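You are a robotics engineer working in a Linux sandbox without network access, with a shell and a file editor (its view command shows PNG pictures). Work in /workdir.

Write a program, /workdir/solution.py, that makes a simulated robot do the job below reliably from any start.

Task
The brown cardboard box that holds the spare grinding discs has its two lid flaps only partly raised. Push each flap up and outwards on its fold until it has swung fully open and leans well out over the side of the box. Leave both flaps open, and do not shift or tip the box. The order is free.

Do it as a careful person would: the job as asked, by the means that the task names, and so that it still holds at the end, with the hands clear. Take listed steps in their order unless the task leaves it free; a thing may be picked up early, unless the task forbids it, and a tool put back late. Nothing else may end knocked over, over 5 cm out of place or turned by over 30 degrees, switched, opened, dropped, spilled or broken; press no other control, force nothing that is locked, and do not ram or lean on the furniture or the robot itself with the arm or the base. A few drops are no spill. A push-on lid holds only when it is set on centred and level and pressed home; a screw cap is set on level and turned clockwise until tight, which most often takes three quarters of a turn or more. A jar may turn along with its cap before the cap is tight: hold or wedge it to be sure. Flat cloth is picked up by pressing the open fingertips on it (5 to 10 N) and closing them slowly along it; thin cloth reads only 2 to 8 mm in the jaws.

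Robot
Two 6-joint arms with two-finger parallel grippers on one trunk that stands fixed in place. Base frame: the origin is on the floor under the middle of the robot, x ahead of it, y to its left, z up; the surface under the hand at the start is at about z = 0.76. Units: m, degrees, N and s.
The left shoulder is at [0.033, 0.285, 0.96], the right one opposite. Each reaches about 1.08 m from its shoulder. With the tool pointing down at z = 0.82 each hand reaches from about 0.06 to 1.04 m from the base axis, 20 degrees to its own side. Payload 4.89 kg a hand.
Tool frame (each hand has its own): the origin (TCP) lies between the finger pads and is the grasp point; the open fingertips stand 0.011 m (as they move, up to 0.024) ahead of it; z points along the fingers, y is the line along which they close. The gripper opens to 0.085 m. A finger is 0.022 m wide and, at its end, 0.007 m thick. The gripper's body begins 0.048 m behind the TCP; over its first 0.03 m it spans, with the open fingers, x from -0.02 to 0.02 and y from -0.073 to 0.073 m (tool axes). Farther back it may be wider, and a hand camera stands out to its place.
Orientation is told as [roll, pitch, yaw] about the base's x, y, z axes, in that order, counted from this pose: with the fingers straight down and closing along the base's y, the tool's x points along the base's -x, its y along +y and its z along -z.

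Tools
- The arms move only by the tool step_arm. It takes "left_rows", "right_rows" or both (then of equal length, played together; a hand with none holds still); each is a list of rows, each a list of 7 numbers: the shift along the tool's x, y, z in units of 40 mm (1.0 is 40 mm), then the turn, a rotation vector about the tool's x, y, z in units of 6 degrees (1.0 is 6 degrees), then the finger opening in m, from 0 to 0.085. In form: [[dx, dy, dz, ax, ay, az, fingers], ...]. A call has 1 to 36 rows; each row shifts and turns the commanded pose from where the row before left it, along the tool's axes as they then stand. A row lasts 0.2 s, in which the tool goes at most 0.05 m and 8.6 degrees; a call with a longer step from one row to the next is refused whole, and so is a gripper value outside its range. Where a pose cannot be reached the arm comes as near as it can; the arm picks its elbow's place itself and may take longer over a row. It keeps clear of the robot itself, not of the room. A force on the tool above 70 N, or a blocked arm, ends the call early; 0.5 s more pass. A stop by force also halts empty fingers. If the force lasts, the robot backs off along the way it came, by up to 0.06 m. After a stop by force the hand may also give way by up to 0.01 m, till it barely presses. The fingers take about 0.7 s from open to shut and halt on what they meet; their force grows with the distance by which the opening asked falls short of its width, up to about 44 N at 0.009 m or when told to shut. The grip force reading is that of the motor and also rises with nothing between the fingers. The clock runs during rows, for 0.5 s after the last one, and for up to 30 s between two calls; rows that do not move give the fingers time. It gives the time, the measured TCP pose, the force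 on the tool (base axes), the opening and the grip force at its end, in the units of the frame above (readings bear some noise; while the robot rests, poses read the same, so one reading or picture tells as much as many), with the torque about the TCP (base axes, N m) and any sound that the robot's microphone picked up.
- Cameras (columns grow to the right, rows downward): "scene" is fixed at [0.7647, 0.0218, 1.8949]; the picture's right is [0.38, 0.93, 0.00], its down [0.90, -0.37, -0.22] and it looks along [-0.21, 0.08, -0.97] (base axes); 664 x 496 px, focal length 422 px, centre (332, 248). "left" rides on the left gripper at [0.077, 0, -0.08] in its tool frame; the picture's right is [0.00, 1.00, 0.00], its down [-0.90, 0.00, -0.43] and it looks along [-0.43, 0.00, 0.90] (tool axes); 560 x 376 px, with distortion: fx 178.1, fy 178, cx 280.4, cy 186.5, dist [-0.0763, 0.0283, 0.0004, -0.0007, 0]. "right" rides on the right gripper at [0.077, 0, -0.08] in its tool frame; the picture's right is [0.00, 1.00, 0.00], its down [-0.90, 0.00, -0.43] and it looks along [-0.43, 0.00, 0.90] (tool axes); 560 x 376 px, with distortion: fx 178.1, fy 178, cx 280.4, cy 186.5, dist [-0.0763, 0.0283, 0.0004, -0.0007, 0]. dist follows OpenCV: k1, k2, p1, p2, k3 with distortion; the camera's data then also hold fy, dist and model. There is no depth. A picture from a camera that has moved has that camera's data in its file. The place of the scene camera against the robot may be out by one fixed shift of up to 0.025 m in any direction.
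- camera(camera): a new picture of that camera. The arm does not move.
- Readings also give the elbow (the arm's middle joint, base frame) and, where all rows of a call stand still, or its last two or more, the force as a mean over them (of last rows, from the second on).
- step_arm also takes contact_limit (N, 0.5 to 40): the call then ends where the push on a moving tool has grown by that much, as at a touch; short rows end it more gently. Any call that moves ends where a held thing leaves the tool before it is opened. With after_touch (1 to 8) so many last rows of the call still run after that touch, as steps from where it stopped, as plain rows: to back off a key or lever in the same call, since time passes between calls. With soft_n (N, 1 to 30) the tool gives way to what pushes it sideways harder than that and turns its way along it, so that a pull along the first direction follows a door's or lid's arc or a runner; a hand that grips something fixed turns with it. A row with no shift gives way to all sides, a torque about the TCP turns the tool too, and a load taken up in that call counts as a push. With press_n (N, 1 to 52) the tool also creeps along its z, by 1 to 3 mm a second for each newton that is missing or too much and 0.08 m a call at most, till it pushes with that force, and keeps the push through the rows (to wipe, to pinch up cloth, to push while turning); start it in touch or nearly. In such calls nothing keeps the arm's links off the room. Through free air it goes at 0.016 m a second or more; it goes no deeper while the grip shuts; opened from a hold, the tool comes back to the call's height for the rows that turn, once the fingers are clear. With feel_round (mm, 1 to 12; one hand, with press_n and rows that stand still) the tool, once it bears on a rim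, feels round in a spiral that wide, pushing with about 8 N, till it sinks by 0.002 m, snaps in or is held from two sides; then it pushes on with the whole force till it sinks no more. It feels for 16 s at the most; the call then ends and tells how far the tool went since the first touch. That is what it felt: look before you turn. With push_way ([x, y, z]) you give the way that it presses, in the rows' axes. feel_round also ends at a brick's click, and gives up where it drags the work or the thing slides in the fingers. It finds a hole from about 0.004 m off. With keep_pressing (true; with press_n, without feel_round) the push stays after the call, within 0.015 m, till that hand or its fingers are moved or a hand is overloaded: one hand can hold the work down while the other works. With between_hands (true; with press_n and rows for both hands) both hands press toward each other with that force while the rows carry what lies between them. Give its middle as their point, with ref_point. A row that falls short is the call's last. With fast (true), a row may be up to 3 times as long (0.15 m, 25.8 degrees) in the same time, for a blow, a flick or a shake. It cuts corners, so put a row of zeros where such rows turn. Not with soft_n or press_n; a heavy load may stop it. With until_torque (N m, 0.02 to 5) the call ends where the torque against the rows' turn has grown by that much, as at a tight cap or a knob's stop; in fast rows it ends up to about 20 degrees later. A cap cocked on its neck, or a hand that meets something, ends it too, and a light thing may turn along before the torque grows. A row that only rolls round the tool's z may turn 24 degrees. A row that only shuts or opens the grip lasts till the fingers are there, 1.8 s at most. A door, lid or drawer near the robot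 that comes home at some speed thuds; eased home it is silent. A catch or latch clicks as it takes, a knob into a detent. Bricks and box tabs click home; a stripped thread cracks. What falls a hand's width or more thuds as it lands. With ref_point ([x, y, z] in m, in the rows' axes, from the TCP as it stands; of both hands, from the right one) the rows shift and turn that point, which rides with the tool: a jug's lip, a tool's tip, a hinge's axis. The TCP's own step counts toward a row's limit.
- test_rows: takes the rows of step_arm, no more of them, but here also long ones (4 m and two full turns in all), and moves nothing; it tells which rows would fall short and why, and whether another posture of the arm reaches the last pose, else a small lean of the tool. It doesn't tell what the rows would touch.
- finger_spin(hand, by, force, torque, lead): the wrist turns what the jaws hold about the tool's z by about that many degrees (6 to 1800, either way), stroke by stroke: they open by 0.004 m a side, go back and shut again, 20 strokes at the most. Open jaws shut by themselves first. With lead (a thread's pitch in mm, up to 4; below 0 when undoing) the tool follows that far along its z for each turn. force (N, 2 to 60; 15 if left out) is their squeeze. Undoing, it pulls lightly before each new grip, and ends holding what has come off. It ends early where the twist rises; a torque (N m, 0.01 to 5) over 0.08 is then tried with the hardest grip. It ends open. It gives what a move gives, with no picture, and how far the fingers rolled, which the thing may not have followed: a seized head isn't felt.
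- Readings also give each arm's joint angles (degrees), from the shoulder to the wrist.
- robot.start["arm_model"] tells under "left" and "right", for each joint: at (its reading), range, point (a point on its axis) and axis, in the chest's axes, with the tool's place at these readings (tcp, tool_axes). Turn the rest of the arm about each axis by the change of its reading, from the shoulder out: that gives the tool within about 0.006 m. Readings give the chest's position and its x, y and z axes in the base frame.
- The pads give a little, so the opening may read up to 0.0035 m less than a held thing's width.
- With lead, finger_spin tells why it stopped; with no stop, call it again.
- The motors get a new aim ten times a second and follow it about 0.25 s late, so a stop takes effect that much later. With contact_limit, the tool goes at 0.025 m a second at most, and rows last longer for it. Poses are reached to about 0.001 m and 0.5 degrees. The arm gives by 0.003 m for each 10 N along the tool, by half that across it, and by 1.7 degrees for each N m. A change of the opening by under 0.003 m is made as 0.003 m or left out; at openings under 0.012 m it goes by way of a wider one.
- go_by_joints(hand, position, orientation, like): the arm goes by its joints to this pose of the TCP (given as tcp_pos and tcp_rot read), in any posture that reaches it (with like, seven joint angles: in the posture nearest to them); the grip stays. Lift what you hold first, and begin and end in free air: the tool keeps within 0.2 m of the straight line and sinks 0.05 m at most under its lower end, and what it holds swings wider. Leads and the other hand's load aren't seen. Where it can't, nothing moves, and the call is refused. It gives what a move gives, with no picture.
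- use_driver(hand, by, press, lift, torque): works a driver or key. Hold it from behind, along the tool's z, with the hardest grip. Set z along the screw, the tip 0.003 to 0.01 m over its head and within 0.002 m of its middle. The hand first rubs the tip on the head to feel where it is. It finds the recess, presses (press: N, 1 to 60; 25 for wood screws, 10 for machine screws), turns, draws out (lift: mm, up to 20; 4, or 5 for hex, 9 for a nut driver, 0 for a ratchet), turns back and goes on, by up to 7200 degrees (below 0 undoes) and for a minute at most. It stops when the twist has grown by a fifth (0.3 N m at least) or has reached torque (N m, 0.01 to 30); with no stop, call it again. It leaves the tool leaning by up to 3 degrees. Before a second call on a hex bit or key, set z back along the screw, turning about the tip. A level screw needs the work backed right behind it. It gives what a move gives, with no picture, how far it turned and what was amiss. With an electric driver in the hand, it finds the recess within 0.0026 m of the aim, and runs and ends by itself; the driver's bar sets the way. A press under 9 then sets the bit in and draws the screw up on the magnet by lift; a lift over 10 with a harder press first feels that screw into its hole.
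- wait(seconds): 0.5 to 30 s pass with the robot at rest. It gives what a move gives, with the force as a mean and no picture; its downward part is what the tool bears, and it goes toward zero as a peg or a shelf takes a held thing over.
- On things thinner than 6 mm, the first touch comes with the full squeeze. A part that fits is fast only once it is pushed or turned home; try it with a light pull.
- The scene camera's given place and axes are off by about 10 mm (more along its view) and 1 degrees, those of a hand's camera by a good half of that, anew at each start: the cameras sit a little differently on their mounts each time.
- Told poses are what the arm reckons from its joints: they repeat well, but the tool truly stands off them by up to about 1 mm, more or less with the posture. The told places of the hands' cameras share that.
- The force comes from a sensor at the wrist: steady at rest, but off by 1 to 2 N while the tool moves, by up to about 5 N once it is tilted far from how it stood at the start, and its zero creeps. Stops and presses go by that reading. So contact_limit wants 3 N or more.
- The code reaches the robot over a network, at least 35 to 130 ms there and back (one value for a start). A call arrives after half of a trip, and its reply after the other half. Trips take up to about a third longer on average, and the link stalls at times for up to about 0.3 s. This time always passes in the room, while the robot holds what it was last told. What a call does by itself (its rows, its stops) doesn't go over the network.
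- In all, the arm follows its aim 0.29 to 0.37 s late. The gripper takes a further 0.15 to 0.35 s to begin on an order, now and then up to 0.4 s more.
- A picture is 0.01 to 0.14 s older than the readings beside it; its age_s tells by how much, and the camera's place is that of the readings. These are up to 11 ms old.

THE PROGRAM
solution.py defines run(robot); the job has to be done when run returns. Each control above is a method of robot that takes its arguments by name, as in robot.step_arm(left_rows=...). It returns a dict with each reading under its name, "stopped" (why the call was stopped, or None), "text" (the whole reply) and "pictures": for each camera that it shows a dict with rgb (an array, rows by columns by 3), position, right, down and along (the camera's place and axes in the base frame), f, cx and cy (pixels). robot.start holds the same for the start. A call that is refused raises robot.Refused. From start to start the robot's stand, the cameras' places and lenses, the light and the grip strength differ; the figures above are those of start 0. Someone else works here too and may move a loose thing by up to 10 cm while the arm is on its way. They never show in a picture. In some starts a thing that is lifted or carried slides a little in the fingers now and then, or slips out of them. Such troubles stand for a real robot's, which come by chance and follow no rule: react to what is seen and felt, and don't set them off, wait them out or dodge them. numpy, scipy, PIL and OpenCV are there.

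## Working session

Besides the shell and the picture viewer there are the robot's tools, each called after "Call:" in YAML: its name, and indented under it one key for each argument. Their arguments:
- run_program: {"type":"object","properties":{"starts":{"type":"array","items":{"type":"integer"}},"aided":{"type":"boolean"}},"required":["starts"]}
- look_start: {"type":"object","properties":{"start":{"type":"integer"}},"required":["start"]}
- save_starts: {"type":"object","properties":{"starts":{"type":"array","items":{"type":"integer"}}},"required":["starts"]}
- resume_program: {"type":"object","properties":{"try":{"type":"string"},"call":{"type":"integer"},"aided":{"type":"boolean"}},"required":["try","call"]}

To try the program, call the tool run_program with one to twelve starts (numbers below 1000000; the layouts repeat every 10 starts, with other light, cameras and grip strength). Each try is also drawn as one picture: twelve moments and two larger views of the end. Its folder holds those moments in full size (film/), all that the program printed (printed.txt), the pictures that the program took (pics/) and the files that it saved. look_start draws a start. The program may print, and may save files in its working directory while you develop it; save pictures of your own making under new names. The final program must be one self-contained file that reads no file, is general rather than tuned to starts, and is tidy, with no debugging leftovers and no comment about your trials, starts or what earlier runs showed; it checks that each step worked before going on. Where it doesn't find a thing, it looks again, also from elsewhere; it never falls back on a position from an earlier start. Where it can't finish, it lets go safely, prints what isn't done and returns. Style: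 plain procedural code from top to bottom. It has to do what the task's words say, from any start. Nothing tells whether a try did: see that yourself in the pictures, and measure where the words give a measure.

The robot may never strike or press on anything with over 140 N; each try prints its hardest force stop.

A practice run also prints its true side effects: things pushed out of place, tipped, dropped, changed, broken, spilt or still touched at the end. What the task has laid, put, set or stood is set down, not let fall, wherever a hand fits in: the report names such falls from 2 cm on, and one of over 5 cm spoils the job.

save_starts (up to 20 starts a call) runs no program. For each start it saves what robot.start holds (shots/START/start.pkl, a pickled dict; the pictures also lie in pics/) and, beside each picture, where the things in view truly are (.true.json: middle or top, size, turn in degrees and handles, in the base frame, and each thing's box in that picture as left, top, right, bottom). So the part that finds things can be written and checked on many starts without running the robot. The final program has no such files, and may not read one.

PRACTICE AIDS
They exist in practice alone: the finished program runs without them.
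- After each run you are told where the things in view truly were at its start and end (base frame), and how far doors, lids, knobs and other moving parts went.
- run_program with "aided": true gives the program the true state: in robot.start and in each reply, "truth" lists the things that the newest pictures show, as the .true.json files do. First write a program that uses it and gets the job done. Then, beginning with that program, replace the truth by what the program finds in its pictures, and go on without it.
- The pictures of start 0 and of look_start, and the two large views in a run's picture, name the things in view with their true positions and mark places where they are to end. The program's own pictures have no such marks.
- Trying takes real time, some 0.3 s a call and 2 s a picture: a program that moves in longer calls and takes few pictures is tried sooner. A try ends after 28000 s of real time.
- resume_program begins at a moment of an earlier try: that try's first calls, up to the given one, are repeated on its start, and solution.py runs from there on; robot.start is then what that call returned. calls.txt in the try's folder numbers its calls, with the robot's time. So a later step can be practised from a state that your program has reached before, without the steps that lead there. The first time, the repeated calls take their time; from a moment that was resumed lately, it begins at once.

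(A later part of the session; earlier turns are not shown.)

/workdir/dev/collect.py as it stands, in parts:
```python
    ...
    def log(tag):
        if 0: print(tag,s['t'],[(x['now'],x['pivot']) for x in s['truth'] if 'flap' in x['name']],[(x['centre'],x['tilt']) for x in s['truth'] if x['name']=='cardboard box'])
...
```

Call:
run_program:
  starts: [3,4,5,7,10,14,17,18]
  aided: true

```text
start 3: the program ran to its end; ended at 65 s after 44 calls; force stops 0; side effects: none; picture: runs/005_start3/film.png
truly, at the start (base frame, m): front box flap middle [0.744, 0.081, 1.02], turned to 60.0 degrees (shut 0.0, open 150.0); back box flap middle [0.888, 0.064, 1.02], turned to 60.0 degrees (shut 0.0, open 150.0); bench grinder switch middle [0.441, -0.076, 0.888], turned to 0.0 degrees (shut 0.0, open 60.0); grinding wheel middle [0.39, -0.24, 0.868], turned to 0.0 degrees (shut 0.0, open 360.0); left tool rest middle [0.337, -0.243, 0.834], turned to 0.0 degrees (shut 0.0, open 20.0); spindle lock button middle [0.439, 0.071, 0.844], slid to -0.0 (shut 0.0, open 0.003); bench grinder middle [0.494, -0.217, 0.862], turned -90.0 degrees
truly, at the end (base frame, m): front box flap middle [0.682, 0.088, 1.002], turned to 150.0 degrees (shut 0.0, open 150.0); back box flap middle [0.95, 0.057, 1.002], turned to 150.0 degrees (shut 0.0, open 150.0); cardboard box middle [0.816, 0.073, 0.869], turned -97.0 degrees
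truly, parts that move: front box flap turns from 0 (shut) to 150 (open) degrees: 60 at the start, 60 to 150 on the way, 150 at the end; back box flap turns from 0 (shut) to 150 (open) degrees: 60 at the start, 59.8 to 150 on the way, 150 at the end; bench grinder switch turns from 0 (shut) to 60 (open) degrees: 0 at the start, 0 to 0 on the way, 0 at the end; grinding wheel turns from 0 (shut) to 360 (open) degrees: 0 at the start, 0 to 0 on the way, 0 at the end; left tool rest turns from 0 (shut) to 20 (open) degrees: 0 at the start, 0 to 0 on the way, 0 at the end; spindle lock button slides from 0 (shut) to 3 (open) mm: -0 at the start, -0 to -0 on the way, -0 at the end; drill chuck turns from 0 (shut) to 360 (open) degrees: 0 at the start, 0 to 0 on the way, 0 at the end; drill torque collar turns from 0 (shut) to 120 (open) degrees: 0 at the start, 0 to 0 on the way, 0 at the end
0 5 0.0097 True; 1 30 0.0083 True;

start 4: the program ran to its end; ended at 66 s after 45 calls; force stops 0; side effects: none; picture: runs/005_start4/film.png
truly, at the start (base frame, m): front box flap middle [0.744, -0.019, 1.02], turned to 60.0 degrees (shut 0.0, open 150.0); back box flap middle [0.888, -0.036, 1.02], turned to 60.0 degrees (shut 0.0, open 150.0); bench grinder switch middle [0.441, -0.176, 0.888], turned to 0.0 degrees (shut 0.0, open 60.0); grinding wheel middle [0.39, -0.34, 0.868], turned to 0.0 degrees (shut 0.0, open 360.0); bench grinder middle [0.494, -0.317, 0.862], turned -90.0 degrees; drill direction switch middle [0.445, 0.182, 0.809], slid to 0.0 (shut 0.0, open 0.005); spindle lock button middle [0.439, -0.029, 0.844], slid to -0.0 (shut 0.0, open 0.003); wet grinder switch middle [0.592, -0.567, 0.972], turned to -0.0 degrees (shut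 0.0, open 40.0); drill trigger middle [0.419, 0.166, 0.793], slid to -0.0 (shut 0.0, open 0.008); wire wheel middle [0.39, -0.453, 0.868], turned to 0.0 degrees (shut 0.0, open 360.0); drill torque collar middle [0.468, 0.113, 0.79], turned to 0.0 degrees (shut 0.0, open 120.0); electric drill middle [0.392, 0.2, 0.797], turned -90.0 degrees; angle grinder switch middle [0.358, 0.02, 0.817], slid to -0.0 (shut 0.0, open 0.009); left tool rest middle [0.337, -0.343, 0.834], turned to 0.0 degrees (shut 0.0, open 20.0); drill chuck middle [0.471, 0.079, 0.79], turned to 0.0 degrees (shut 0.0, open 360.0); left tool rest wing nut middle [0.337, -0.319, 0.826], turned to 0.0 degrees (shut 0.0, open 180.0)
truly, at the end (base frame, m): front box flap middle [0.681, -0.012, 1.002], turned to 150.0 degrees (shut 0.0, open 150.0); back box flap middle [0.95, -0.043, 1.002], turned to 150.0 degrees (shut 0.0, open 150.0); cardboard box middle [0.816, -0.028, 0.869], turned -97.0 degrees
truly, parts that move: front box flap turns from 0 (shut) to 150 (open) degrees: 60 at the start, 60 to 150 on the way, 150 at the end; back box flap turns from 0 (shut) to 150 (open) degrees: 60 at the start, 59.8 to 150 on the way, 150 at the end; bench grinder switch turns from 0 (shut) to 60 (open) degrees: 0 at the start, 0 to 0 on the way, 0 at the end; grinding wheel turns from 0 (shut) to 360 (open) degrees: 0 at the start, 0 to 0 on the way, 0 at the end; drill direction switch slides from 0 (shut) to 5 (open) mm: 0 at the start, 0 to 0 on the way, 0 at the end; spindle lock button slides from 0 (shut) to 3 (open) mm: -0 at the start, -0 to -0 on the way, -0 at the end; wet grinder switch turns from 0 (shut) to 40 (open) degrees: -0 at the start, -0 to -0 on the way, -0 at the end;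 drill trigger slides from 0 (shut) to 8 (open) mm: -0 at the start, -0 to -0 on the way, -0 at the end
0 10 0.0092 True; 1 30 0.0081 True;

start 5: the program ran to its end; ended at 68 s after 46 calls; force stops 0; side effects: none; picture: runs/005_start5/film.png
truly, at the start (base frame, m): front box flap middle [0.744, 0.031, 1.02], turned to 60.0 degrees (shut 0.0, open 150.0); back box flap middle [0.888, 0.014, 1.02], turned to 60.0 degrees (shut 0.0, open 150.0); bench grinder switch middle [0.441, -0.126, 0.888], turned to 0.0 degrees (shut 0.0, open 60.0); grinding wheel middle [0.39, -0.29, 0.868], turned to 0.0 degrees (shut 0.0, open 360.0); bench grinder middle [0.494, -0.267, 0.862], turned -90.0 degrees; spindle lock button middle [0.439, 0.021, 0.844], slid to -0.0 (shut 0.0, open 0.003); left tool rest middle [0.337, -0.293, 0.834], turned to 0.0 degrees (shut 0.0, open 20.0); left tool rest wing nut middle [0.337, -0.269, 0.826], turned to 0.0 degrees (shut 0.0, open 180.0); wire wheel middle [0.39, -0.402, 0.868], turned to 0.0 degrees (shut 0.0, open 360.0); drill direction switch middle [0.445, 0.232, 0.809], slid to 0.0 (shut 0.0, open 0.005); angle grinder switch middle [0.358, 0.07, 0.817], slid to -0.0 (shut 0.0, open 0.009)
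truly, at the end (base frame, m): front box flap middle [0.682, 0.038, 1.002], turned to 150.0 degrees (shut 0.0, open 150.0); back box flap middle [0.95, 0.007, 1.002], turned to 150.0 degrees (shut 0.0, open 150.0); cardboard box middle [0.816, 0.022, 0.869], turned -96.0 degrees
truly, parts that move: front box flap turns from 0 (shut) to 150 (open) degrees: 60 at the start, 60 to 150 on the way, 150 at the end; back box flap turns from 0 (shut) to 150 (open) degrees: 60 at the start, 59.8 to 150 on the way, 150 at the end; bench grinder switch turns from 0 (shut) to 60 (open) degrees: 0 at the start, 0 to 0 on the way, 0 at the end; grinding wheel turns from 0 (shut) to 360 (open) degrees: 0 at the start, 0 to 0 on the way, 0 at the end; spindle lock button slides from 0 (shut) to 3 (open) mm: -0 at the start, -0 to -0 on the way, -0 at the end; left tool rest turns from 0 (shut) to 20 (open) degrees: 0 at the start, 0 to 0 on the way, 0 at the end; left tool rest wing nut turns from 0 (shut) to 180 (open) degrees: 0 at the start, 0 to 0 on the way, 0 at the end; wire wheel turns from 0 (shut) to 360 (open) degrees: 0 at the start, 0 to 0 on the way, 0 at the end
0 10 0.0079 True; 1 35 0.009 True;

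start 7: the program ran to its end; ended at 64 s after 45 calls; force stops 0; side effects: none; picture: runs/005_start7/film.png
truly, at the start (base frame, m): front box flap middle [0.744, -0.019, 1.02], turned to 60.0 degrees (shut 0.0, open 150.0); back box flap middle [0.888, -0.036, 1.02], turned to 60.0 degrees (shut 0.0, open 150.0); bench grinder switch middle [0.441, -0.176, 0.888], turned to 0.0 degrees (shut 0.0, open 60.0); grinding wheel middle [0.39, -0.34, 0.868], turned to 0.0 degrees (shut 0.0, open 360.0); bench grinder middle [0.494, -0.317, 0.862], turned -90.0 degrees; left tool rest middle [0.337, -0.343, 0.834], turned to 0.0 degrees (shut 0.0, open 20.0)
truly, at the end (base frame, m): front box flap middle [0.681, -0.012, 1.002], turned to 150.0 degrees (shut 0.0, open 150.0); back box flap middle [0.95, -0.043, 1.002], turned to 150.0 degrees (shut 0.0, open 150.0); cardboard box middle [0.816, -0.028, 0.869], turned -97.0 degrees
truly, parts that move: front box flap turns from 0 (shut) to 150 (open) degrees: 60 at the start, 60 to 150 on the way, 150 at the end; back box flap turns from 0 (shut) to 150 (open) degrees: 60 at the start, 59.8 to 150 on the way, 150 at the end; bench grinder switch turns from 0 (shut) to 60 (open) degrees: 0 at the start, 0 to 0 on the way, 0 at the end; grinding wheel turns from 0 (shut) to 360 (open) degrees: 0 at the start, 0 to 0 on the way, 0 at the end; left tool rest turns from 0 (shut) to 20 (open) degrees: 0 at the start, 0 to 0 on the way, 0 at the end; drill chuck turns from 0 (shut) to 360 (open) degrees: 0 at the start, 0 to 0 on the way, 0 at the end; grinding disc turns from 0 (shut) to 360 (open) degrees: -0 at the start, -0 to -0 on the way, -0 at the end; drill torque collar turns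 from 0 (shut) to 120 (open) degrees: 0 at the start, 0 to 0 on the way, 0 at the end
0 10 0.0096 True; 1 30 0.0084 True;

start 10: the program ran to its end; ended at 64 s after 44 calls; force stops 0; side effects: none; picture: runs/005_start10/film.png
truly, at the start (base frame, m): front box flap middle [0.744, 0.081, 1.02], turned to 60.0 degrees (shut 0.0, open 150.0); back box flap middle [0.888, 0.064, 1.02], turned to 60.0 degrees (shut 0.0, open 150.0); bench grinder switch middle [0.441, -0.076, 0.888], turned to 0.0 degrees (shut 0.0, open 60.0); spindle lock button middle [0.439, 0.071, 0.844], slid to -0.0 (shut 0.0, open 0.003); grinding wheel middle [0.39, -0.24, 0.868], turned to 0.0 degrees (shut 0.0, open 360.0); drill torque collar middle [0.468, 0.213, 0.79], turned to 0.0 degrees (shut 0.0, open 120.0); drill chuck middle [0.471, 0.179, 0.79], turned to 0.0 degrees (shut 0.0, open 360.0); drill trigger middle [0.419, 0.266, 0.793], slid to -0.0 (shut 0.0, open 0.008); electric drill middle [0.392, 0.3, 0.797], turned -90.0 degrees
truly, at the end (base frame, m): front box flap middle [0.682, 0.088, 1.002], turned to 150.0 degrees (shut 0.0, open 150.0); back box flap middle [0.95, 0.057, 1.002], turned to 150.0 degrees (shut 0.0, open 150.0); cardboard box middle [0.816, 0.073, 0.869], turned -96.0 degrees
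truly, parts that move: front box flap turns from 0 (shut) to 150 (open) degrees: 60 at the start, 60 to 150 on the way, 150 at the end; back box flap turns from 0 (shut) to 150 (open) degrees: 60 at the start, 59.8 to 150 on the way, 150 at the end; bench grinder switch turns from 0 (shut) to 60 (open) degrees: 0 at the start, 0 to 0 on the way, 0 at the end; spindle lock button slides from 0 (shut) to 3 (open) mm: -0 at the start, -0 to -0 on the way, -0 at the end; grinding wheel turns from 0 (shut) to 360 (open) degrees: 0 at the start, 0 to 0 on the way, 0 at the end; drill torque collar turns from 0 (shut) to 120 (open) degrees: 0 at the start, 0 to 0 on the way, 0 at the end; drill chuck turns from 0 (shut) to 360 (open) degrees: 0 at the start, 0 to 0 on the way, 0 at the end; drill trigger slides from 0 (shut) to 8 (open) mm: -0 at the start, -0 to -0 on the way, -0 at the end
0 5 0.0102 True; 1 30 0.0087 True;

start 14: the program ran to its end; ended at 65 s after 45 calls; force stops 0; side effects: none; picture: runs/005_start14/film.png
truly, at the start (base frame, m): front box flap middle [0.744, -0.019, 1.02], turned to 60.0 degrees (shut 0.0, open 150.0); back box flap middle [0.888, -0.036, 1.02], turned to 60.0 degrees (shut 0.0, open 150.0); bench grinder switch middle [0.441, -0.176, 0.888], turned to 0.0 degrees (shut 0.0, open 60.0); grinding wheel middle [0.39, -0.34, 0.868], turned to 0.0 degrees (shut 0.0, open 360.0); spindle lock button middle [0.439, -0.029, 0.844], slid to -0.0 (shut 0.0, open 0.003); bench grinder middle [0.494, -0.317, 0.862], turned -90.0 degrees; left tool rest wing nut middle [0.337, -0.319, 0.826], turned to 0.0 degrees (shut 0.0, open 180.0); left tool rest middle [0.337, -0.343, 0.834], turned to 0.0 degrees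 (shut 0.0, open 20.0)
truly, at the end (base frame, m): front box flap middle [0.681, -0.012, 1.002], turned to 150.0 degrees (shut 0.0, open 150.0); back box flap middle [0.95, -0.043, 1.002], turned to 150.0 degrees (shut 0.0, open 150.0); cardboard box middle [0.816, -0.028, 0.869], turned -97.0 degrees
truly, parts that move: front box flap turns from 0 (shut) to 150 (open) degrees: 60 at the start, 60 to 150 on the way, 150 at the end; back box flap turns from 0 (shut) to 150 (open) degrees: 60 at the start, 59.8 to 150 on the way, 150 at the end; bench grinder switch turns from 0 (shut) to 60 (open) degrees: 0 at the start, 0 to 0 on the way, 0 at the end; grinding wheel turns from 0 (shut) to 360 (open) degrees: 0 at the start, 0 to 0 on the way, 0 at the end; spindle lock button slides from 0 (shut) to 3 (open) mm: -0 at the start, -0 to -0 on the way, -0 at the end; left tool rest wing nut turns from 0 (shut) to 180 (open) degrees: 0 at the start, 0 to 0 on the way, 0 at the end; left tool rest turns from 0 (shut) to 20 (open) degrees: 0 at the start, 0 to 0 on the way, 0 at the end; drill chuck turns from 0 (shut) to 360 (open) degrees: 0 at the start, 0 to 0 on the way, 0 at the end
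0 10 0.0091 True; 1 30 0.009 True;

start 17: the program ran to its end; ended at 66 s after 45 calls; force stops 0; side effects: none; picture: runs/005_start17/film.png
truly, at the start (base frame, m): front box flap middle [0.744, -0.019, 1.02], turned to 60.0 degrees (shut 0.0, open 150.0); back box flap middle [0.888, -0.036, 1.02], turned to 60.0 degrees (shut 0.0, open 150.0); bench grinder switch middle [0.441, -0.176, 0.888], turned to 0.0 degrees (shut 0.0, open 60.0)
truly, at the end (base frame, m): front box flap middle [0.681, -0.012, 1.002], turned to 150.0 degrees (shut 0.0, open 150.0); back box flap middle [0.95, -0.043, 1.002], turned to 150.0 degrees (shut 0.0, open 150.0); cardboard box middle [0.816, -0.028, 0.869], turned -97.0 degrees
truly, parts that move: front box flap turns from 0 (shut) to 150 (open) degrees: 60 at the start, 60 to 150 on the way, 150 at the end; back box flap turns from 0 (shut) to 150 (open) degrees: 60 at the start, 59.8 to 150 on the way, 150 at the end; bench grinder switch turns from 0 (shut) to 60 (open) degrees: 0 at the start, 0 to 0 on the way, 0 at the end; spindle lock button slides from 0 (shut) to 3 (open) mm: -0 at the start, -0 to -0 on the way, -0 at the end; drill chuck turns from 0 (shut) to 360 (open) degrees: 0 at the start, 0 to 0 on the way, 0 at the end; grinding disc turns from 0 (shut) to 360 (open) degrees: -0 at the start, -0 to -0 on the way, -0 at the end; drill torque collar turns from 0 (shut) to 120 (open) degrees: 0 at the start, 0 to 0 on the way, 0 at the end
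0 10 0.0089 True; 1 30 0.0083 True;

start 18: the program ran to its end; ended at 69 s after 46 calls; force stops 0; side effects: none; picture: runs/005_start18/film.png
truly, at the start (base frame, m): front box flap middle [0.744, 0.031, 1.02], turned to 60.0 degrees (shut 0.0, open 150.0); back box flap middle [0.888, 0.014, 1.02], turned to 60.0 degrees (shut 0.0, open 150.0); spindle lock button middle [0.439, 0.021, 0.844], slid to -0.0 (shut 0.0, open 0.003); drill torque collar middle [0.468, 0.163, 0.79], turned to 0.0 degrees (shut 0.0, open 120.0); drill chuck middle [0.471, 0.129, 0.79], turned to 0.0 degrees (shut 0.0, open 360.0); drill trigger middle [0.419, 0.216, 0.793], slid to -0.0 (shut 0.0, open 0.008); bench grinder switch middle [0.441, -0.126, 0.888], turned to 0.0 degrees (shut 0.0, open 60.0); electric drill middle [0.392, 0.25, 0.797], turned -90.0 degrees; angle grinder switch middle [0.358, 0.07, 0.817], slid to -0.0 (shut 0.0, open 0.009); wooden batten middle [0.673, 0.236, 0.781], turned -90.0 degrees
truly, at the end (base frame, m): front box flap middle [0.682, 0.038, 1.002], turned to 150.0 degrees (shut 0.0, open 150.0); back box flap middle [0.95, 0.007, 1.002], turned to 150.0 degrees (shut 0.0, open 150.0); cardboard box middle [0.816, 0.022, 0.869], turned -97.0 degrees
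truly, parts that move: front box flap turns from 0 (shut) to 150 (open) degrees: 60 at the start, 60 to 150 on the way, 150 at the end; back box flap turns from 0 (shut) to 150 (open) degrees: 60 at the start, 59.8 to 150 on the way, 150 at the end; spindle lock button slides from 0 (shut) to 3 (open) mm: -0 at the start, -0 to -0 on the way, -0 at the end; drill torque collar turns from 0 (shut) to 120 (open) degrees: 0 at the start, 0 to 0 on the way, 0 at the end; drill chuck turns from 0 (shut) to 360 (open) degrees: 0 at the start, 0 to 0 on the way, 0 at the end; drill trigger slides from 0 (shut) to 8 (open) mm: -0 at the start, -0 to -0 on the way, -0 at the end; bench grinder switch turns from 0 (shut) to 60 (open) degrees: 0 at the start, 0 to 0 on the way, 0 at the end; angle grinder switch slides from 0 (shut) to 9 (open) mm: -0 at the start, -0 to -0 on the way, -0 at the end
0 10 0.0097 True; 1 35 0.0104 True;
```

```bash
cd /workdir; cat > dev/data.py <<'EOF'
import glob,json,cv2,pickle,numpy as np
YAW=np.radians(-6.55)
def true_box(start,a0=60,a1=60):
    y={0:0.0725,1:-0.0275,2:0.0225}[(start%10)%3]
    return np.array([0.816,y,0.98,YAW,0.0947,0.126,0.09,np.radians(a0),np.radians(a1)])
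def load(f):
    p=json.load(open(f[:-4]+'.json')); p={k:(np.array(v) if isinstance(v,list) else v) for k,v in p.items()}
    p['rgb']=cv2.imread(f)[:,:,::-1].copy(); return p
def runs():
    out={}
    for d in sorted(glob.glob('/workdir/runs/*/meta.json')):
        meta=json.load(open(d)); d=d[:-10]
        fs=[f for f in sorted(glob.glob(d+'/pics/*.png')) if '/000_' not in f]
        st=int(d.split('start')[-1])
        out[st]={(t,('scene' if c=='scene' else c)):load(f) for f,(t,c) in zip(fs,meta)}
    return out
def pick(r,st,stage):
    h='left' if true_box(st)[1]>=0 else 'right'; o='right' if h=='left' else 'left'
    if stage=='survey': return [r['survey',c] for c in ('left','right','scene')]
    if stage.startswith('hover'): return [r[stage,h]]
    return [r[stage+'_side',h],r[stage+'_front',h],r[stage+'_front','scene'],r[stage+'_front',o]]
EOF
cat > dev/col.py <<'EOF'
from data import *
R=runs(); rows=[]
for st in (3,4,5,7,10,14,17,18):
    row=[]
    for p in pick(R[st],st,'survey'):
        im=cv2.GaussianBlur(p['rgb'].astype(np.float32),(0,0),1.5)
        w=(im[...,0]-im[...,2])/(im[...,0]+25)
        m=cv2.applyColorMap(np.clip(w*400,0,255).astype(np.uint8),cv2.COLORMAP_JET)
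        row+= [cv2.resize(p['rgb'][:,:,::-1],(266,180)),cv2.resize(m,(266,180))]
    rows.append(np.hstack(row))
cv2.imwrite('/workdir/pics/h.png',np.vstack(rows))
EOF
cd dev; python3 col.py
```

```text
(no output)
```

View /workdir/pics/h.png

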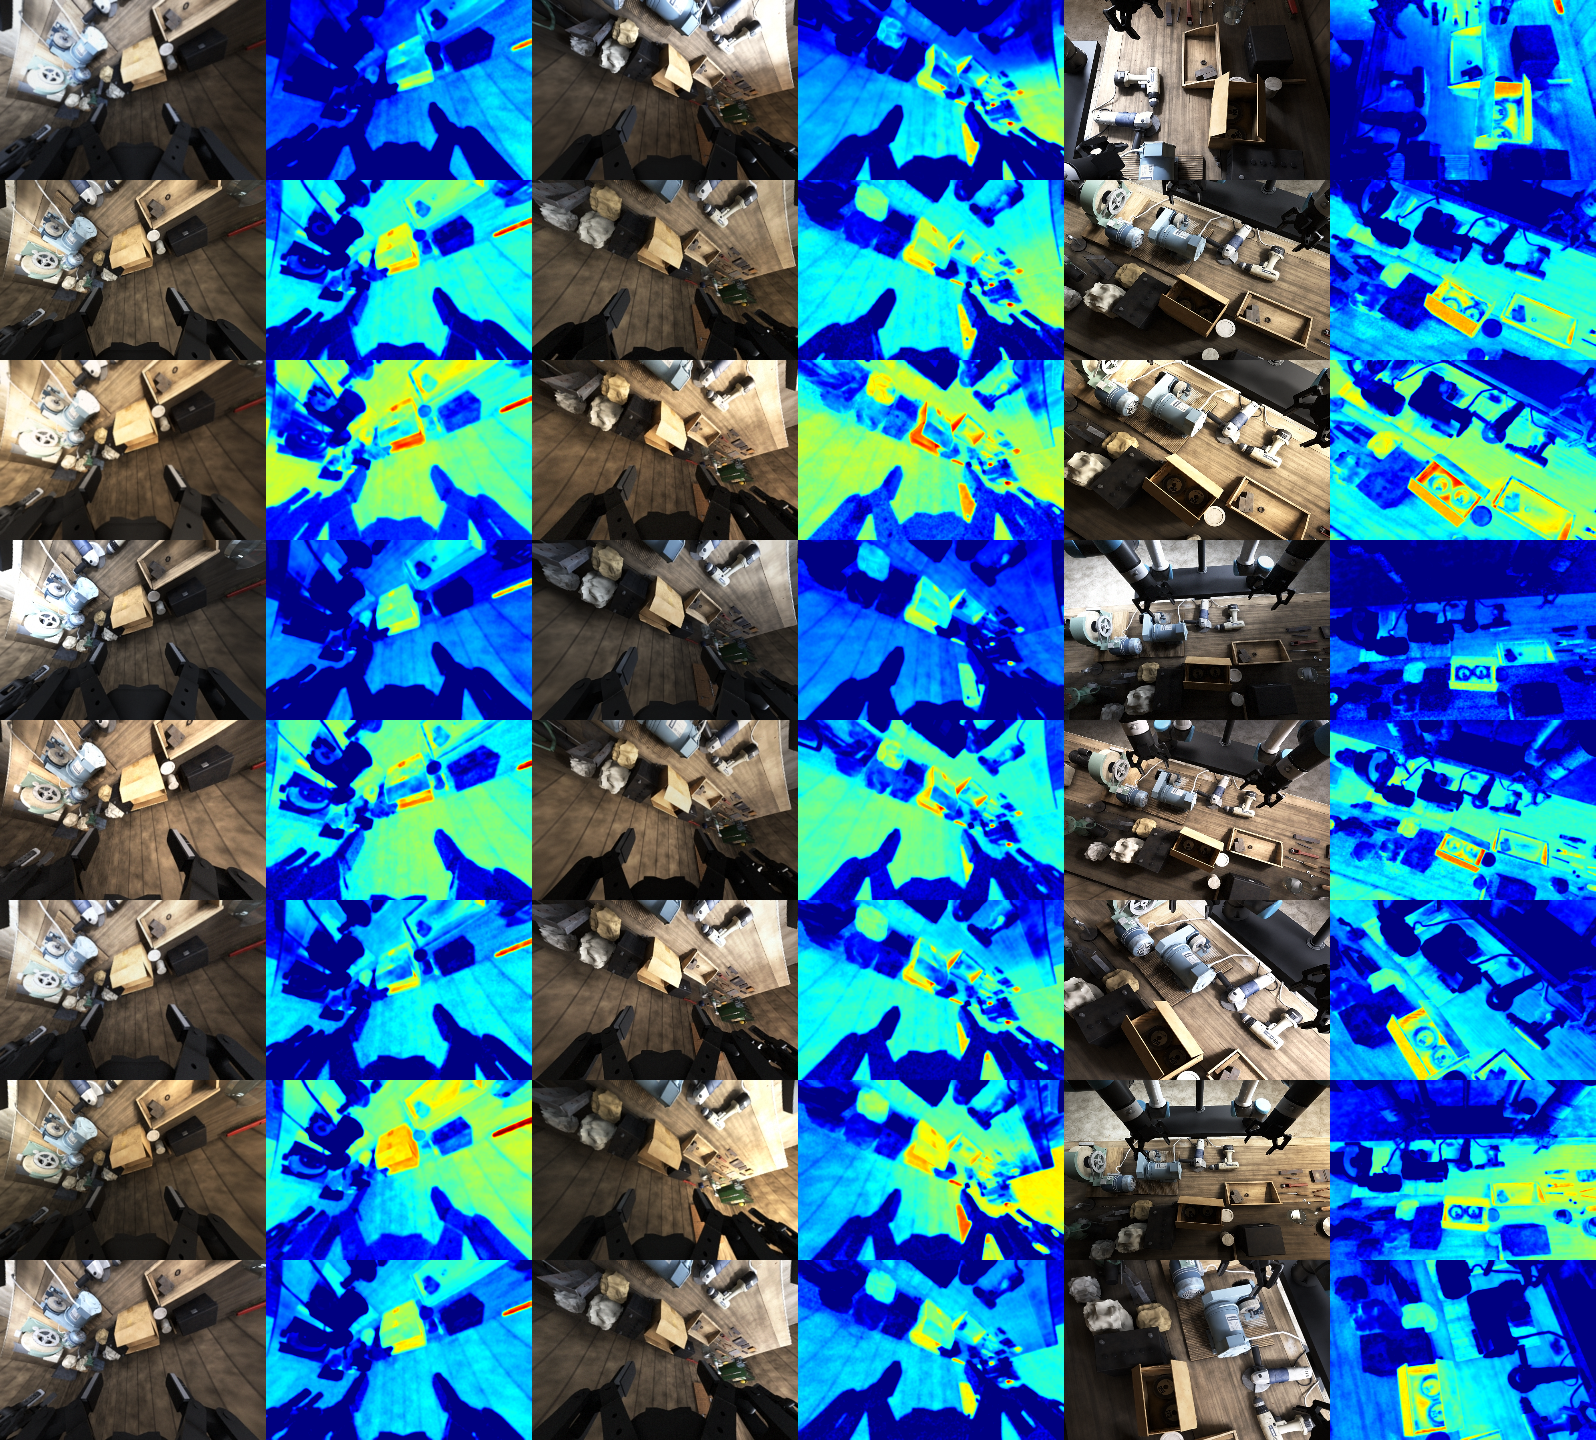

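```bash
cd /workdir/dev; cat > vis.py <<'EOF'
import cv2
import numpy as np
from scipy import ndimage, optimize, stats

UP = np.array([0.0, 0.0, 1.0])
BENCH_Z = 0.76

def prepare(picture):
    view = dict(picture)
    rgb = picture["rgb"].astype(np.float32)
    tone = cv2.GaussianBlur(np.log(rgb + 40), (0, 0), 1.0)
    gx = cv2.Sobel(tone, cv2.CV_32F, 1, 0, scale=1 / 8)
    gy = cv2.Sobel(tone, cv2.CV_32F, 0, 1, scale=1 / 8)
    xx, yy, xy = (gx * gx).mean(2), (gy * gy).mean(2), (gx * gy).mean(2)
    energy = xx + yy + 1e-12
    view["tensor"] = np.dstack([xx - yy, 2 * xy]) / np.sqrt(energy)[..., None]
    view["edges"] = view["tensor"] / (np.sqrt(energy)[..., None] + C0)
    soft = cv2.GaussianBlur(rgb, (0, 0), 1.5)
    warmth = soft[..., 0] - soft[..., 2]
    cues = [warmth, warmth / (soft[..., 0] + 25)]
    view["brown"] = np.max([np.clip((c - np.percentile(c, 60)) / (np.percentile(c, 97) - np.percentile(c, 60)), 0, 1) for c in cues], 0)
    return view
C0=0.04

def project(view, points):
    rel = (points - view["position"]) @ np.array([view["right"], view["down"], view["along"]]).T
    depth = np.maximum(rel[..., 2], 1e-3)
    x, y = np.clip(rel[..., 0] / depth, -4, 4), np.clip(rel[..., 1] / depth, -4, 4)
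    k1, k2, p1, p2, k3 = view.get("dist", np.zeros(5))
    r2 = x * x + y * y
    gain = 1 + r2 * (k1 + r2 * (k2 + r2 * k3))
    u = view["cx"] + view["f"] * (x * gain + 2 * p1 * x * y + p2 * (r2 + 2 * x * x))
    v = view["cy"] + view.get("fy", view["f"]) * (y * gain + p1 * (r2 + 2 * y * y) + 2 * p2 * x * y)
    return np.stack([u, v], -1)

def lookup(image, pixels):
    h, w = image.shape[:2]
    u = np.clip(pixels[..., 0] + 0.5, 0, w - 1).astype(int)
    v = np.clip(pixels[..., 1] + 0.5, 0, h - 1).astype(int)
    return image[v, u]

def inside(view, pixels):
    h, w = view["rgb"].shape[:2]
    return (pixels > 2).all(-1) & (pixels[..., 0] < w - 3) & (pixels[..., 1] < h - 3)

def brown_places(views, count=4):
    grid = np.stack(np.meshgrid(np.arange(0.2, 1.2, 0.02), np.arange(-0.8, 0.8, 0.02), BENCH_Z + np.arange(0.08, 0.4, 0.02), indexing="ij"), -1)
    votes = np.ones(grid.shape[:3])
    for view in views:
        px = project(view, grid)
        votes *= np.where(inside(view, px), lookup(view["brown"], px), 0.25)
    votes = ndimage.gaussian_filter(votes, 2.0, mode="constant")
    places = []
    for _ in range(count):
        best = np.unravel_index(votes.argmax(), votes.shape)
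        places.append(np.r_[grid[best],votes[best]])
        votes[np.linalg.norm((grid - grid[best])[..., :2], axis=-1) < 0.15] = 0
    return places
EOF
cat > t1.py <<'EOF'
from data import *
from vis import *
R=runs()
for st in R:
    V=[prepare(p) for p in pick(R[st],st,'survey')]
    print(st,[np.round(p-np.r_[true_box(st)[:3],0],2).tolist() for p in brown_places(V,3)])
EOF
python3 t1.py
```

```text
1 [[-0.1, -0.03, -0.06, 0.72], [0.04, 0.07, -0.02, 0.6], [-0.1, 0.13, -0.08, 0.52]]
2 [[0.06, 0.02, 0.04, 0.32], [-0.38, 0.68, 0.02, 0.21], [-0.18, 0.06, -0.06, 0.2]]
10 [[-0.16, 0.03, -0.06, 0.73], [0.04, -0.01, 0.04, 0.55], [-0.22, 0.17, 0.0, 0.41]]
14 [[-0.14, 0.03, -0.06, 0.67], [0.0, -0.07, 0.0, 0.55], [-0.2, 0.17, 0.04, 0.42]]
17 [[-0.08, 0.03, -0.04, 0.68], [-0.14, 0.37, -0.08, 0.64], [0.1, 0.01, -0.06, 0.5]]
18 [[-0.08, -0.02, -0.04, 0.83], [0.06, 0.04, -0.06, 0.7], [0.04, -0.12, -0.04, 0.45]]
3 [[-0.08, 0.05, -0.08, 0.67], [0.04, -0.05, -0.02, 0.59], [0.06, 0.11, -0.04, 0.48]]
4 [[-0.1, 0.01, 0.0, 0.77], [0.04, 0.07, -0.06, 0.64], [0.02, -0.09, -0.02, 0.55]]
5 [[-0.18, 0.02, -0.06, 0.74], [-0.14, 0.34, -0.08, 0.63], [0.04, -0.02, 0.02, 0.47]]
7 [[-0.1, 0.03, 0.0, 0.85], [0.06, 0.05, -0.04, 0.7], [0.0, -0.09, -0.04, 0.4]]
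```

```bash
cd /workdir/dev; cat > vis.py <<'EOF'
import cv2
import numpy as np
from scipy.optimize import least_squares

UP = np.array([0.0, 0.0, 1.0])
BENCH_Z = 0.76
X, Y, Z, YAW, WIDTH, LENGTH, FLAP, NEAR, FAR = range(9)
EDGES = np.array([(2, 3), (0, 1), (0, 2), (1, 3), (6, 7), (4, 5), (4, 6), (5, 7), (0, 4), (1, 5)])
CAMERA_ERROR = {"scene": (0.015, 0.018), "left": (0.005, 0.009), "right": (0.005, 0.009)}
C0=0.03

def dot(a, b):
    return (a * b).sum(-1)

def unit(v):
    return v / np.maximum(np.linalg.norm(v, axis=-1, keepdims=True), 1e-9)

def prepare(name, picture):
    view = dict(picture, name=name, error=np.zeros(6))
    rgb = picture["rgb"].astype(np.float32)
    tone = cv2.GaussianBlur(np.log(rgb + 40), (0, 0), 1.0)
    gx = cv2.Sobel(tone, cv2.CV_32F, 1, 0, scale=1 / 8)
    gy = cv2.Sobel(tone, cv2.CV_32F, 0, 1, scale=1 / 8)
    xx, yy, xy = (gx * gx).mean(2), (gy * gy).mean(2), (gx * gy).mean(2)
    strength = np.sqrt(xx + yy + 1e-12)[..., None]
    view["sharp"] = np.dstack([xx - yy, 2 * xy]) / (strength * (strength + C0))
    blur = 4.0 if name == "scene" else 2.5
    view["soft"] = cv2.GaussianBlur(view["sharp"], (0, 0), blur) * blur / 1.8
    view["warmth"] = cv2.GaussianBlur((rgb[..., 0] - rgb[..., 2]) / (rgb[..., 0] + 25), (0, 0), 1.5)
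    return view

def camera_axes(view):
    return np.array([view["right"], view["down"], view["along"]])

def project(view, points, error=None):
    error = view["error"] if error is None else error
    rel = (points - view["position"]) @ camera_axes(view).T @ cv2.Rodrigues(error[3:])[0] + error[:3]
    depth = np.maximum(rel[..., 2], 1e-3)
    x, y = np.clip(rel[..., 0] / depth, -4, 4), np.clip(rel[..., 1] / depth, -4, 4)
    k1, k2, p1, p2, k3 = view.get("dist", np.zeros(5))
    r2 = x * x + y * y
    gain = 1 + r2 * (k1 + r2 * (k2 + r2 * k3))
    u = view["cx"] + view["f"] * (x * gain + 2 * p1 * x * y + p2 * (r2 + 2 * x * x))
    v = view["cy"] + view.get("fy", view["f"]) * (y * gain + p1 * (r2 + 2 * y * y) + 2 * p2 * x * y)
    return np.stack([u, v], -1)

def sight_rays(view, pixels):
    lens = np.array([[view["f"], 0, view["cx"]], [0, view.get("fy", view["f"]), view["cy"]], [0, 0, 1]])
    flat = cv2.undistortPoints(pixels.reshape(-1, 1, 2).astype(float), lens, np.array(view.get("dist", np.zeros(5)), float))
    return (np.c_[flat[:, 0], np.ones(len(flat))] @ camera_axes(view)).reshape(*pixels.shape[:-1], 3)

def lookup(image, pixels):
    h, w = image.shape[:2]
    return image[np.clip(pixels[..., 1] + 0.5, 0, h - 1).astype(int), np.clip(pixels[..., 0] + 0.5, 0, w - 1).astype(int)]

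def in_picture(view, pixels):
    h, w = view["rgb"].shape[:2]
    return (pixels > 2).all(-1) & (pixels[..., 0] < w - 3) & (pixels[..., 1] < h - 3)

def box_axes(box):
    yaw = box[..., YAW]
    across = np.stack([np.cos(yaw), np.sin(yaw), 0 * yaw], -1)
    return across, np.cross(UP, across)

def box_corners(box):
    across, along = box_axes(box)
    half = along * box[..., LENGTH, None] / 2
    corners = []
    for flap, out in ((NEAR, -across), (FAR, across)):
        angle = box[..., flap, None]
        fold = box[..., :3] + out * box[..., WIDTH, None] / 2
        edge = fold + box[..., FLAP, None] * (np.sin(angle) * UP - np.cos(angle) * out)
        corners += [fold - half, fold + half, edge - half, edge + half]
    return np.stack(corners, -2)

def spread(ends, count):
    share = ((np.arange(count) + 1) / (count + 1))[:, None]
    return ends[..., :1, :] * (1 - share) + ends[..., 1:, :] * share

def edge_points(box, count):
    return spread(box_corners(box)[..., EDGES, :], count)

def unhidden(view, box, points):
    corners = box_corners(box)[..., None, None, :, :]
    rays = points - view["position"]
    clear = np.ones(points.shape[:-1], bool)
    for first in (0, 4):
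        origin = corners[..., first, :]
        a, b = corners[..., first + 1, :] - origin, corners[..., first + 2, :] - origin
        normal = np.cross(a, b)
        share = dot(origin - view["position"], normal) / (dot(rays, normal) + 1e-12)
        hit = view["position"] + share[..., None] * rays - origin
        s, t = dot(hit, a) / dot(a, a), dot(hit, b) / dot(b, b)
        clear &= ~((share > 0) & (share < 0.98) & (s > 0) & (s < 1) & (t > 0) & (t < 1))
    return clear

def edge_normals(pixels):
    way = unit(np.gradient(pixels, axis=-2))
    return np.stack([-way[..., 1], way[..., 0]], -1)

def edge_response(field, pixels, normals):
    nx, ny = normals[..., 0], normals[..., 1]
    return dot(lookup(field, pixels), np.stack([nx * nx - ny * ny, 2 * nx * ny], -1))

def edge_support(view, box, field, count=6):
    points = edge_points(box, count)
    pixels = project(view, points)
    seen = in_picture(view, pixels) & unhidden(view, box, points)
    return edge_response(view[field], pixels, edge_normals(pixels)) * seen, seen

def box_score(views, box, field):
    scores = []
    for view in views:
        support, seen = edge_support(view, box, field)
        scores.append(np.minimum(support, 0.6).sum((-2, -1)) / np.maximum(seen.sum((-2, -1)), 0.7 * seen.shape[-2] * seen.shape[-1]))
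    return np.mean(scores, 0)

def level_edges(views, keep):
    found = []
    for view in views:
        grey = (255 * np.sqrt(view["rgb"][..., 0] / 255)).astype(np.uint8)
        lines = cv2.createLineSegmentDetector().detect(grey)[0]
        if lines is None:
            continue
        rays = sight_rays(view, lines.reshape(-1, 2, 2))
        rays = rays[(rays[..., 2] < -0.1).all(1)]
        for z in BENCH_Z + np.arange(0.12, 0.42, 0.008):
            ends = view["position"] + rays * (z - view["position"][2]) / rays[..., 2:]
            length = np.linalg.norm(ends[:, 1] - ends[:, 0], axis=1)
            reach = np.linalg.norm(ends.mean(1)[:, :2], axis=1)
            found.append(ends[(length > 0.14) & (length < 0.45) & (reach < 1.25)])
    ends = np.concatenate(found)
    support = []
    for view in views:
        pixels = project(view, spread(ends, 12))
        support.append((np.minimum(edge_response(view["soft"], pixels, edge_normals(pixels)), 0.6) * in_picture(view, pixels)).mean(-1))
    return ends[np.argsort(-np.mean(support, 0))[:keep]]

def boxes_from_edges(ends):
    middle, span = ends.mean(1), ends[:, 1] - ends[:, 0]
    yaw = np.arctan2(span[:, 1], span[:, 0]) % np.pi - np.pi / 2
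    across = np.c_[np.cos(yaw), np.sin(yaw), 0 * yaw]
    boxes = []
    for side in (-1, 1):
        for width in np.arange(0.12, 0.30, 0.025):
            for angle in np.radians([35, 50, 65, 80]):
                centre = middle - width / 2 * (side * (1 - np.cos(angle)) * across + np.sin(angle) * UP)
                same = np.ones(len(ends))
                boxes.append(np.c_[centre, yaw, width * same, np.linalg.norm(span, axis=1), width / 2 * same, angle * same, angle * same])
    return np.concatenate(boxes)

def refine(views, box, ranges=(9, 6, 4, 3, 2), slack=None):
    names = sorted({view["name"] for view in views})
    slack = np.array([0.05, 0.05, 0.05, 0.3, 0.03, 0.05, 0.015, 0.5, 0.5]) if slack is None else slack
    scale = np.r_[slack, np.concatenate([np.repeat(CAMERA_ERROR[name], 3) for name in names])]
    start = np.r_[box, np.zeros(6 * len(names))]
    slots = [slice(9 + 6 * names.index(view["name"]), 15 + 6 * names.index(view["name"])) for view in views]
    state = start
    for reach in ranges:
        points = edge_points(state[:9], 10)
        offsets = np.arange(-reach, reach + 0.1, 0.5)
        matches = []
        for view, slot in zip(views, slots):
            pixels = project(view, points, state[slot])
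            normals = edge_normals(pixels)
            seen = in_picture(view, pixels) & unhidden(view, state[:9], points)
            probes = pixels[..., None, :] + offsets[:, None] * normals[..., None, :]
            response = edge_response(view["sharp"], probes, normals[..., None, :]) * np.exp(-0.5 * (offsets / reach) ** 2)
            response = 0.5 * response + 0.25 * (np.roll(response, 1, -1) + np.roll(response, -1, -1))
            target = dot(pixels, normals) + offsets[response.argmax(-1)]
            matches.append((normals, target, seen * np.clip(response.max(-1) - 0.1, 0, 0.5)))

        def misfit(change):
            trial = start + change * scale
            points = edge_points(trial[:9], 10)
            parts = [change]
            for view, slot, (normals, target, weight) in zip(views, slots, matches):
                off = (dot(project(view, points, trial[slot]), normals) - target) / (reach / 3)
                parts.append((weight * off / (1 + off * off) ** 0.25).ravel()*1.5)
            return np.concatenate(parts)

        state = start + scale * least_squares(misfit, (state - start) / scale, max_nfev=4).x
    fitted = [dict(view, error=state[slot]) for view, slot in zip(views, slots)]
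    return state[:9], float(box_score(fitted, state[:9], "sharp")), fitted

def distinct_best(boxes, scores, count):
    chosen = []
    for box in boxes[np.argsort(-scores)[:600]]:
        if all(np.abs(box_corners(box) - box_corners(other)).max() > 0.03 for other in chosen):
            chosen.append(box)
            if len(chosen) == count:
                break
    return chosen

def search_box(views):
    boxes = boxes_from_edges(level_edges(views, 150))
    fits = [refine(views, box) for box in distinct_best(boxes, box_score(views, boxes, "soft"), 10)]
    return fits
EOF
cat >> data.py <<'EOF'
def views(r,st,stage):
    import vis
    h='left' if true_box(st)[1]>=0 else 'right'; o='right' if h=='left' else 'left'
    names=['left','right','scene'] if stage=='survey' else [h] if stage.startswith('hover') else [h,h,'scene',o]
    return [vis.prepare(n,p) for n,p in zip(names,pick(r,st,stage))]
def show(b,t):
    d=b-t; return ' '.join('%6.1f'%x for x in [*(d[:3]*1000),np.degrees(d[3]),*(d[4:7]*1000),*np.degrees(d[7:])])
def draw(V,box,name):
    import vis
    ims=[]
    for v in V:
        im=cv2.resize(v['rgb'][:,:,::-1],None,fx=2,fy=2); P=vis.edge_points(box,10); px=vis.project(v,P); ok=vis.unhidden(v,box,P)
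        for q in px[ok]: cv2.circle(im,tuple(int(x) for x in np.clip(q*2+1,-9999,9999)),2,(0,255,0),-1)
        c=px.reshape(-1,2).mean(0)*2
        ims.append(cv2.getRectSubPix(im,(480,480),(float(c[0]),float(c[1]))))
    im=np.hstack(ims)
    if name: cv2.imwrite(name,im)
    return im
EOF
sed -i 's/0.0947,0.126,0.09/0.1894,0.252,0.09/' data.py
cat > t2.py <<'EOF'
from data import *
from vis import *
import time
R=runs()
for st in R:
    V=views(R[st],st,'survey'); t=time.time()
    fits=search_box(V); T=true_box(st)
    order=sorted(range(len(fits)),key=lambda i:-fits[i][1])
    good=[np.abs(box_corners(f[0])-box_corners(T)).max()<0.025 for f in fits]
    b,s,_=fits[order[0]]
    print(st,'%.1fs'%(time.time()-t),'%.2f'%s,show(b,T),'| true-start %.2f'%refine(V,T)[1],' '.join(('*' if g else '')+'%.2f'%f[1] for f,g in zip(fits,good)))
EOF
python3 t2.py
```

```text
1 2.0s 0.55   -3.7   -1.6   -0.1    0.4    7.9   -2.0    7.9    0.9    1.5 | true-start 0.56 *0.55 0.41 0.38 0.46 0.46 0.33 *0.36 0.41 0.29 0.39
2 2.0s 0.52   -1.0    2.9   -3.5    0.6    3.9   -3.9    6.2    0.7    2.0 | true-start 0.53 *0.52 *0.48 0.42 *0.42 0.34 0.38 0.36 0.39 *0.52 0.29
10 1.9s 0.57   -1.2    6.6    0.3   -0.4    4.8   -0.4    6.1    0.3    2.3 | true-start 0.47 *0.45 *0.57 0.37 *0.57 0.36 0.36 0.36 0.39 0.37 0.34
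14 1.8s 0.56    0.5    2.0   -1.3    0.4    4.2   -3.4    5.4    0.7    1.4 | true-start 0.45 *0.47 *0.52 *0.56 0.30 0.36 *0.44 0.31 0.38 0.37 0.39
17 1.9s 0.54   12.8    1.7   -4.4    0.6    6.3   -0.1    7.5    1.4    2.4 | true-start 0.54 *0.54 0.39 0.38 *0.46 0.35 0.33 0.35 0.38 0.32 0.35
18 1.9s 0.55    1.1   -3.9   -3.2    0.1    8.2   -1.0    7.1   -3.2    1.8 | true-start 0.54 *0.54 0.41 0.35 0.44 0.40 0.45 0.44 *0.49 *0.55 0.44
3 1.8s 0.53    1.1    1.7  -10.3   -0.0   11.1   -0.1   11.9    0.4    1.6 | true-start 0.54 *0.53 0.45 *0.51 *0.53 0.36 0.36 0.41 0.35 0.45 *0.44
4 1.9s 0.55  -13.9    0.7    3.9    0.6  -13.3   -2.9   10.1   13.9    3.0 | true-start 0.50 0.55 *0.50 *0.43 0.38 0.35 0.42 0.32 0.40 0.35 0.44
5 1.9s 0.54   -7.0   -4.0   -1.9   -0.1    3.3   -4.7    6.7    0.7    2.0 | true-start 0.46 *0.54 *0.46 0.41 *0.51 0.40 0.39 0.36 0.31 0.45 0.36
7 1.8s 0.55    1.5    4.0   -1.1    0.4    6.4   -1.2    2.6   -0.4    0.4 | true-start 0.54 *0.55 0.46 0.42 *0.54 0.43 *0.50 0.37 *0.48 0.38 *0.45
```

```bash
cd /workdir/dev; cat > t3.py <<'EOF'
from data import *
from vis import *
import time
R=runs(); ims=[]
for st in R:
    V=views(R[st],st,'s0'); t=time.time()
    fits=search_box(V); T=true_box(st)
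    order=sorted(range(len(fits)),key=lambda i:-fits[i][1])
    good=[np.abs(box_corners(f[0])-box_corners(T)).max()<0.025 for f in fits]
    b,s,F=fits[order[0]]
    print(st,'%.1fs'%(time.time()-t),'%.2f'%s,show(b,T),' '.join(('*' if g else '')+'%.2f'%f[1] for f,g in zip(fits,good)))
    if st in (1,): ims.append(draw(F,b,None))
    for stage,a in (('s1',(150,60)),('s2',(150,150))):
        V=views(R[st],st,stage); T=true_box(st,*a); b0=b.copy(); b0[7:]=T[7:]
        b1,s,F=refine(V,b0); print('     ',stage,'%.2f'%s,show(b1,T))
        if st in (1,): ims.append(draw(F,b1,None))
cv2.imwrite('/workdir/pics/h.png',cv2.resize(np.vstack(ims),None,fx=0.8,fy=0.8,interpolation=cv2.INTER_AREA))
EOF
python3 t3.py
```

```text
1 2.4s 0.55   -4.7    1.8   -4.2    0.3    5.6   -2.7    9.3    1.3    2.3 *0.55 *0.44 *0.43 *0.40 0.32 0.29 0.33 0.30 0.29 0.31
      s1 0.54    0.5   -1.2   -2.4   -0.0   -2.6   -1.4    8.3   -0.3    1.5
      s2 0.54    0.7   -0.4   -0.4   -0.0   -2.1   -1.8    5.2    1.9    2.2
2 2.4s 0.51   -2.7    0.1   -2.8   -0.1    2.6   -4.1    4.9   -0.3    2.7 *0.51 *0.49 *0.44 0.32 0.33 0.36 0.42 0.27 0.31 0.30
      s1 0.55    0.7   -1.1   -5.2    0.3   -3.8   -4.7    6.0   -0.9    2.5
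      s2 0.55   -0.5   -1.2   -5.8    0.6   -7.2   -3.2    6.4   -0.8    0.6
10 2.4s 0.57   -0.7   -0.3    1.1   -0.6    3.8    0.1    4.8    0.2   -0.5 *0.47 *0.57 0.37 0.42 *0.40 0.29 *0.53 0.28 0.27 0.27
      s1 0.53    1.9   -2.1   -1.3   -0.5   -3.1   -1.2    7.4   -0.3    2.8
      s2 0.55    2.9   -0.8    1.1   -0.1    0.7   -0.9    3.9    1.4   -0.0
14 2.4s 0.48   -1.6    0.0   -5.6    0.1   -0.9   -1.4    5.3    1.5    3.0 *0.48 0.35 *0.44 *0.43 0.36 0.35 0.34 0.38 *0.37 0.31
      s1 0.55    0.9    1.1   -6.1    0.2   -7.5   -3.4    8.3   -0.4    2.5
      s2 0.52   -0.6    1.4   -5.1    0.2  -10.1   -3.9    7.2    0.3    0.4
17 2.5s 0.53   -2.4   -0.5    2.5    0.1   -0.7   -3.8    4.6    0.5    2.6 *0.53 0.38 0.38 *0.49 0.33 *0.45 0.34 0.31 0.31 0.32
      s1 0.53    2.4   -1.3    0.4    0.0   -5.6   -4.4   10.5   -0.8    1.9
      s2 0.55    0.5    0.2    1.6    0.3   -8.2   -4.5    5.8    1.1   -0.2
18 2.4s 0.52   -0.3   -0.0    0.5   -0.2    7.0   -1.5    5.5   -0.7    1.2 *0.52 0.39 *0.48 0.40 *0.42 0.32 0.34 0.27 *0.36 0.40
      s1 0.52    2.1   -2.2   -0.0    0.0   -1.8   -2.3    6.0    0.7    1.4
      s2 0.54    1.0   -1.3    1.3   -0.0   -1.5   -1.4    3.6    1.7   -0.3
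3 2.3s 0.52   -1.3   -0.6   -2.9   -0.2    4.1   -4.3    5.1   -0.9    1.5 *0.52 *0.52 *0.50 *0.42 0.34 *0.48 0.37 0.31 0.32 0.39
      s1 0.52    1.7   -3.2   -4.7    0.1   -3.3   -4.3    6.3    0.3    1.4
      s2 0.53   -1.3   -2.3   -7.0    0.0   -7.4   -3.6    6.3    0.4    0.4
4 2.5s 0.48   -3.4    0.4   -0.4    0.4    2.6    2.6    4.3   -0.5    3.2 *0.48 0.43 0.36 0.32 *0.41 0.40 0.26 0.37 0.42 0.24
      s1 0.52    0.9   -0.3   -2.3    0.2   -2.8    1.6    7.9   -0.1    2.9
      s2 0.50   -0.1    0.3   -2.2    0.3   -2.8    1.2    6.6   -0.2   -1.5
5 2.6s 0.54   -4.2   -2.5   -1.0   -0.4    3.2   -4.4    5.4    0.7    1.7 *0.54 0.36 *0.46 *0.48 *0.44 0.35 0.30 0.29 0.33 0.30
      s1 0.46   -0.7   -3.8   -2.2   -0.1   -4.0   -2.3    5.5    0.5    1.9
      s2 0.45   -0.9   -3.0   -1.5   -0.1   -4.0   -2.1    3.1    2.4    0.4
7 2.5s 0.54   -0.2    2.0   -3.0    0.4    3.6   -1.3    5.5    1.5    2.2 *0.54 0.33 *0.46 0.35 0.39 *0.50 0.36 0.31 0.43 0.33
      s1 0.48    3.3    0.6   -4.9    0.4   -1.6   -1.0    7.6   -0.6    1.1
      s2 0.52    1.1    1.1   -3.9    0.3   -6.2   -1.8    6.4   -0.3   -1.2
```

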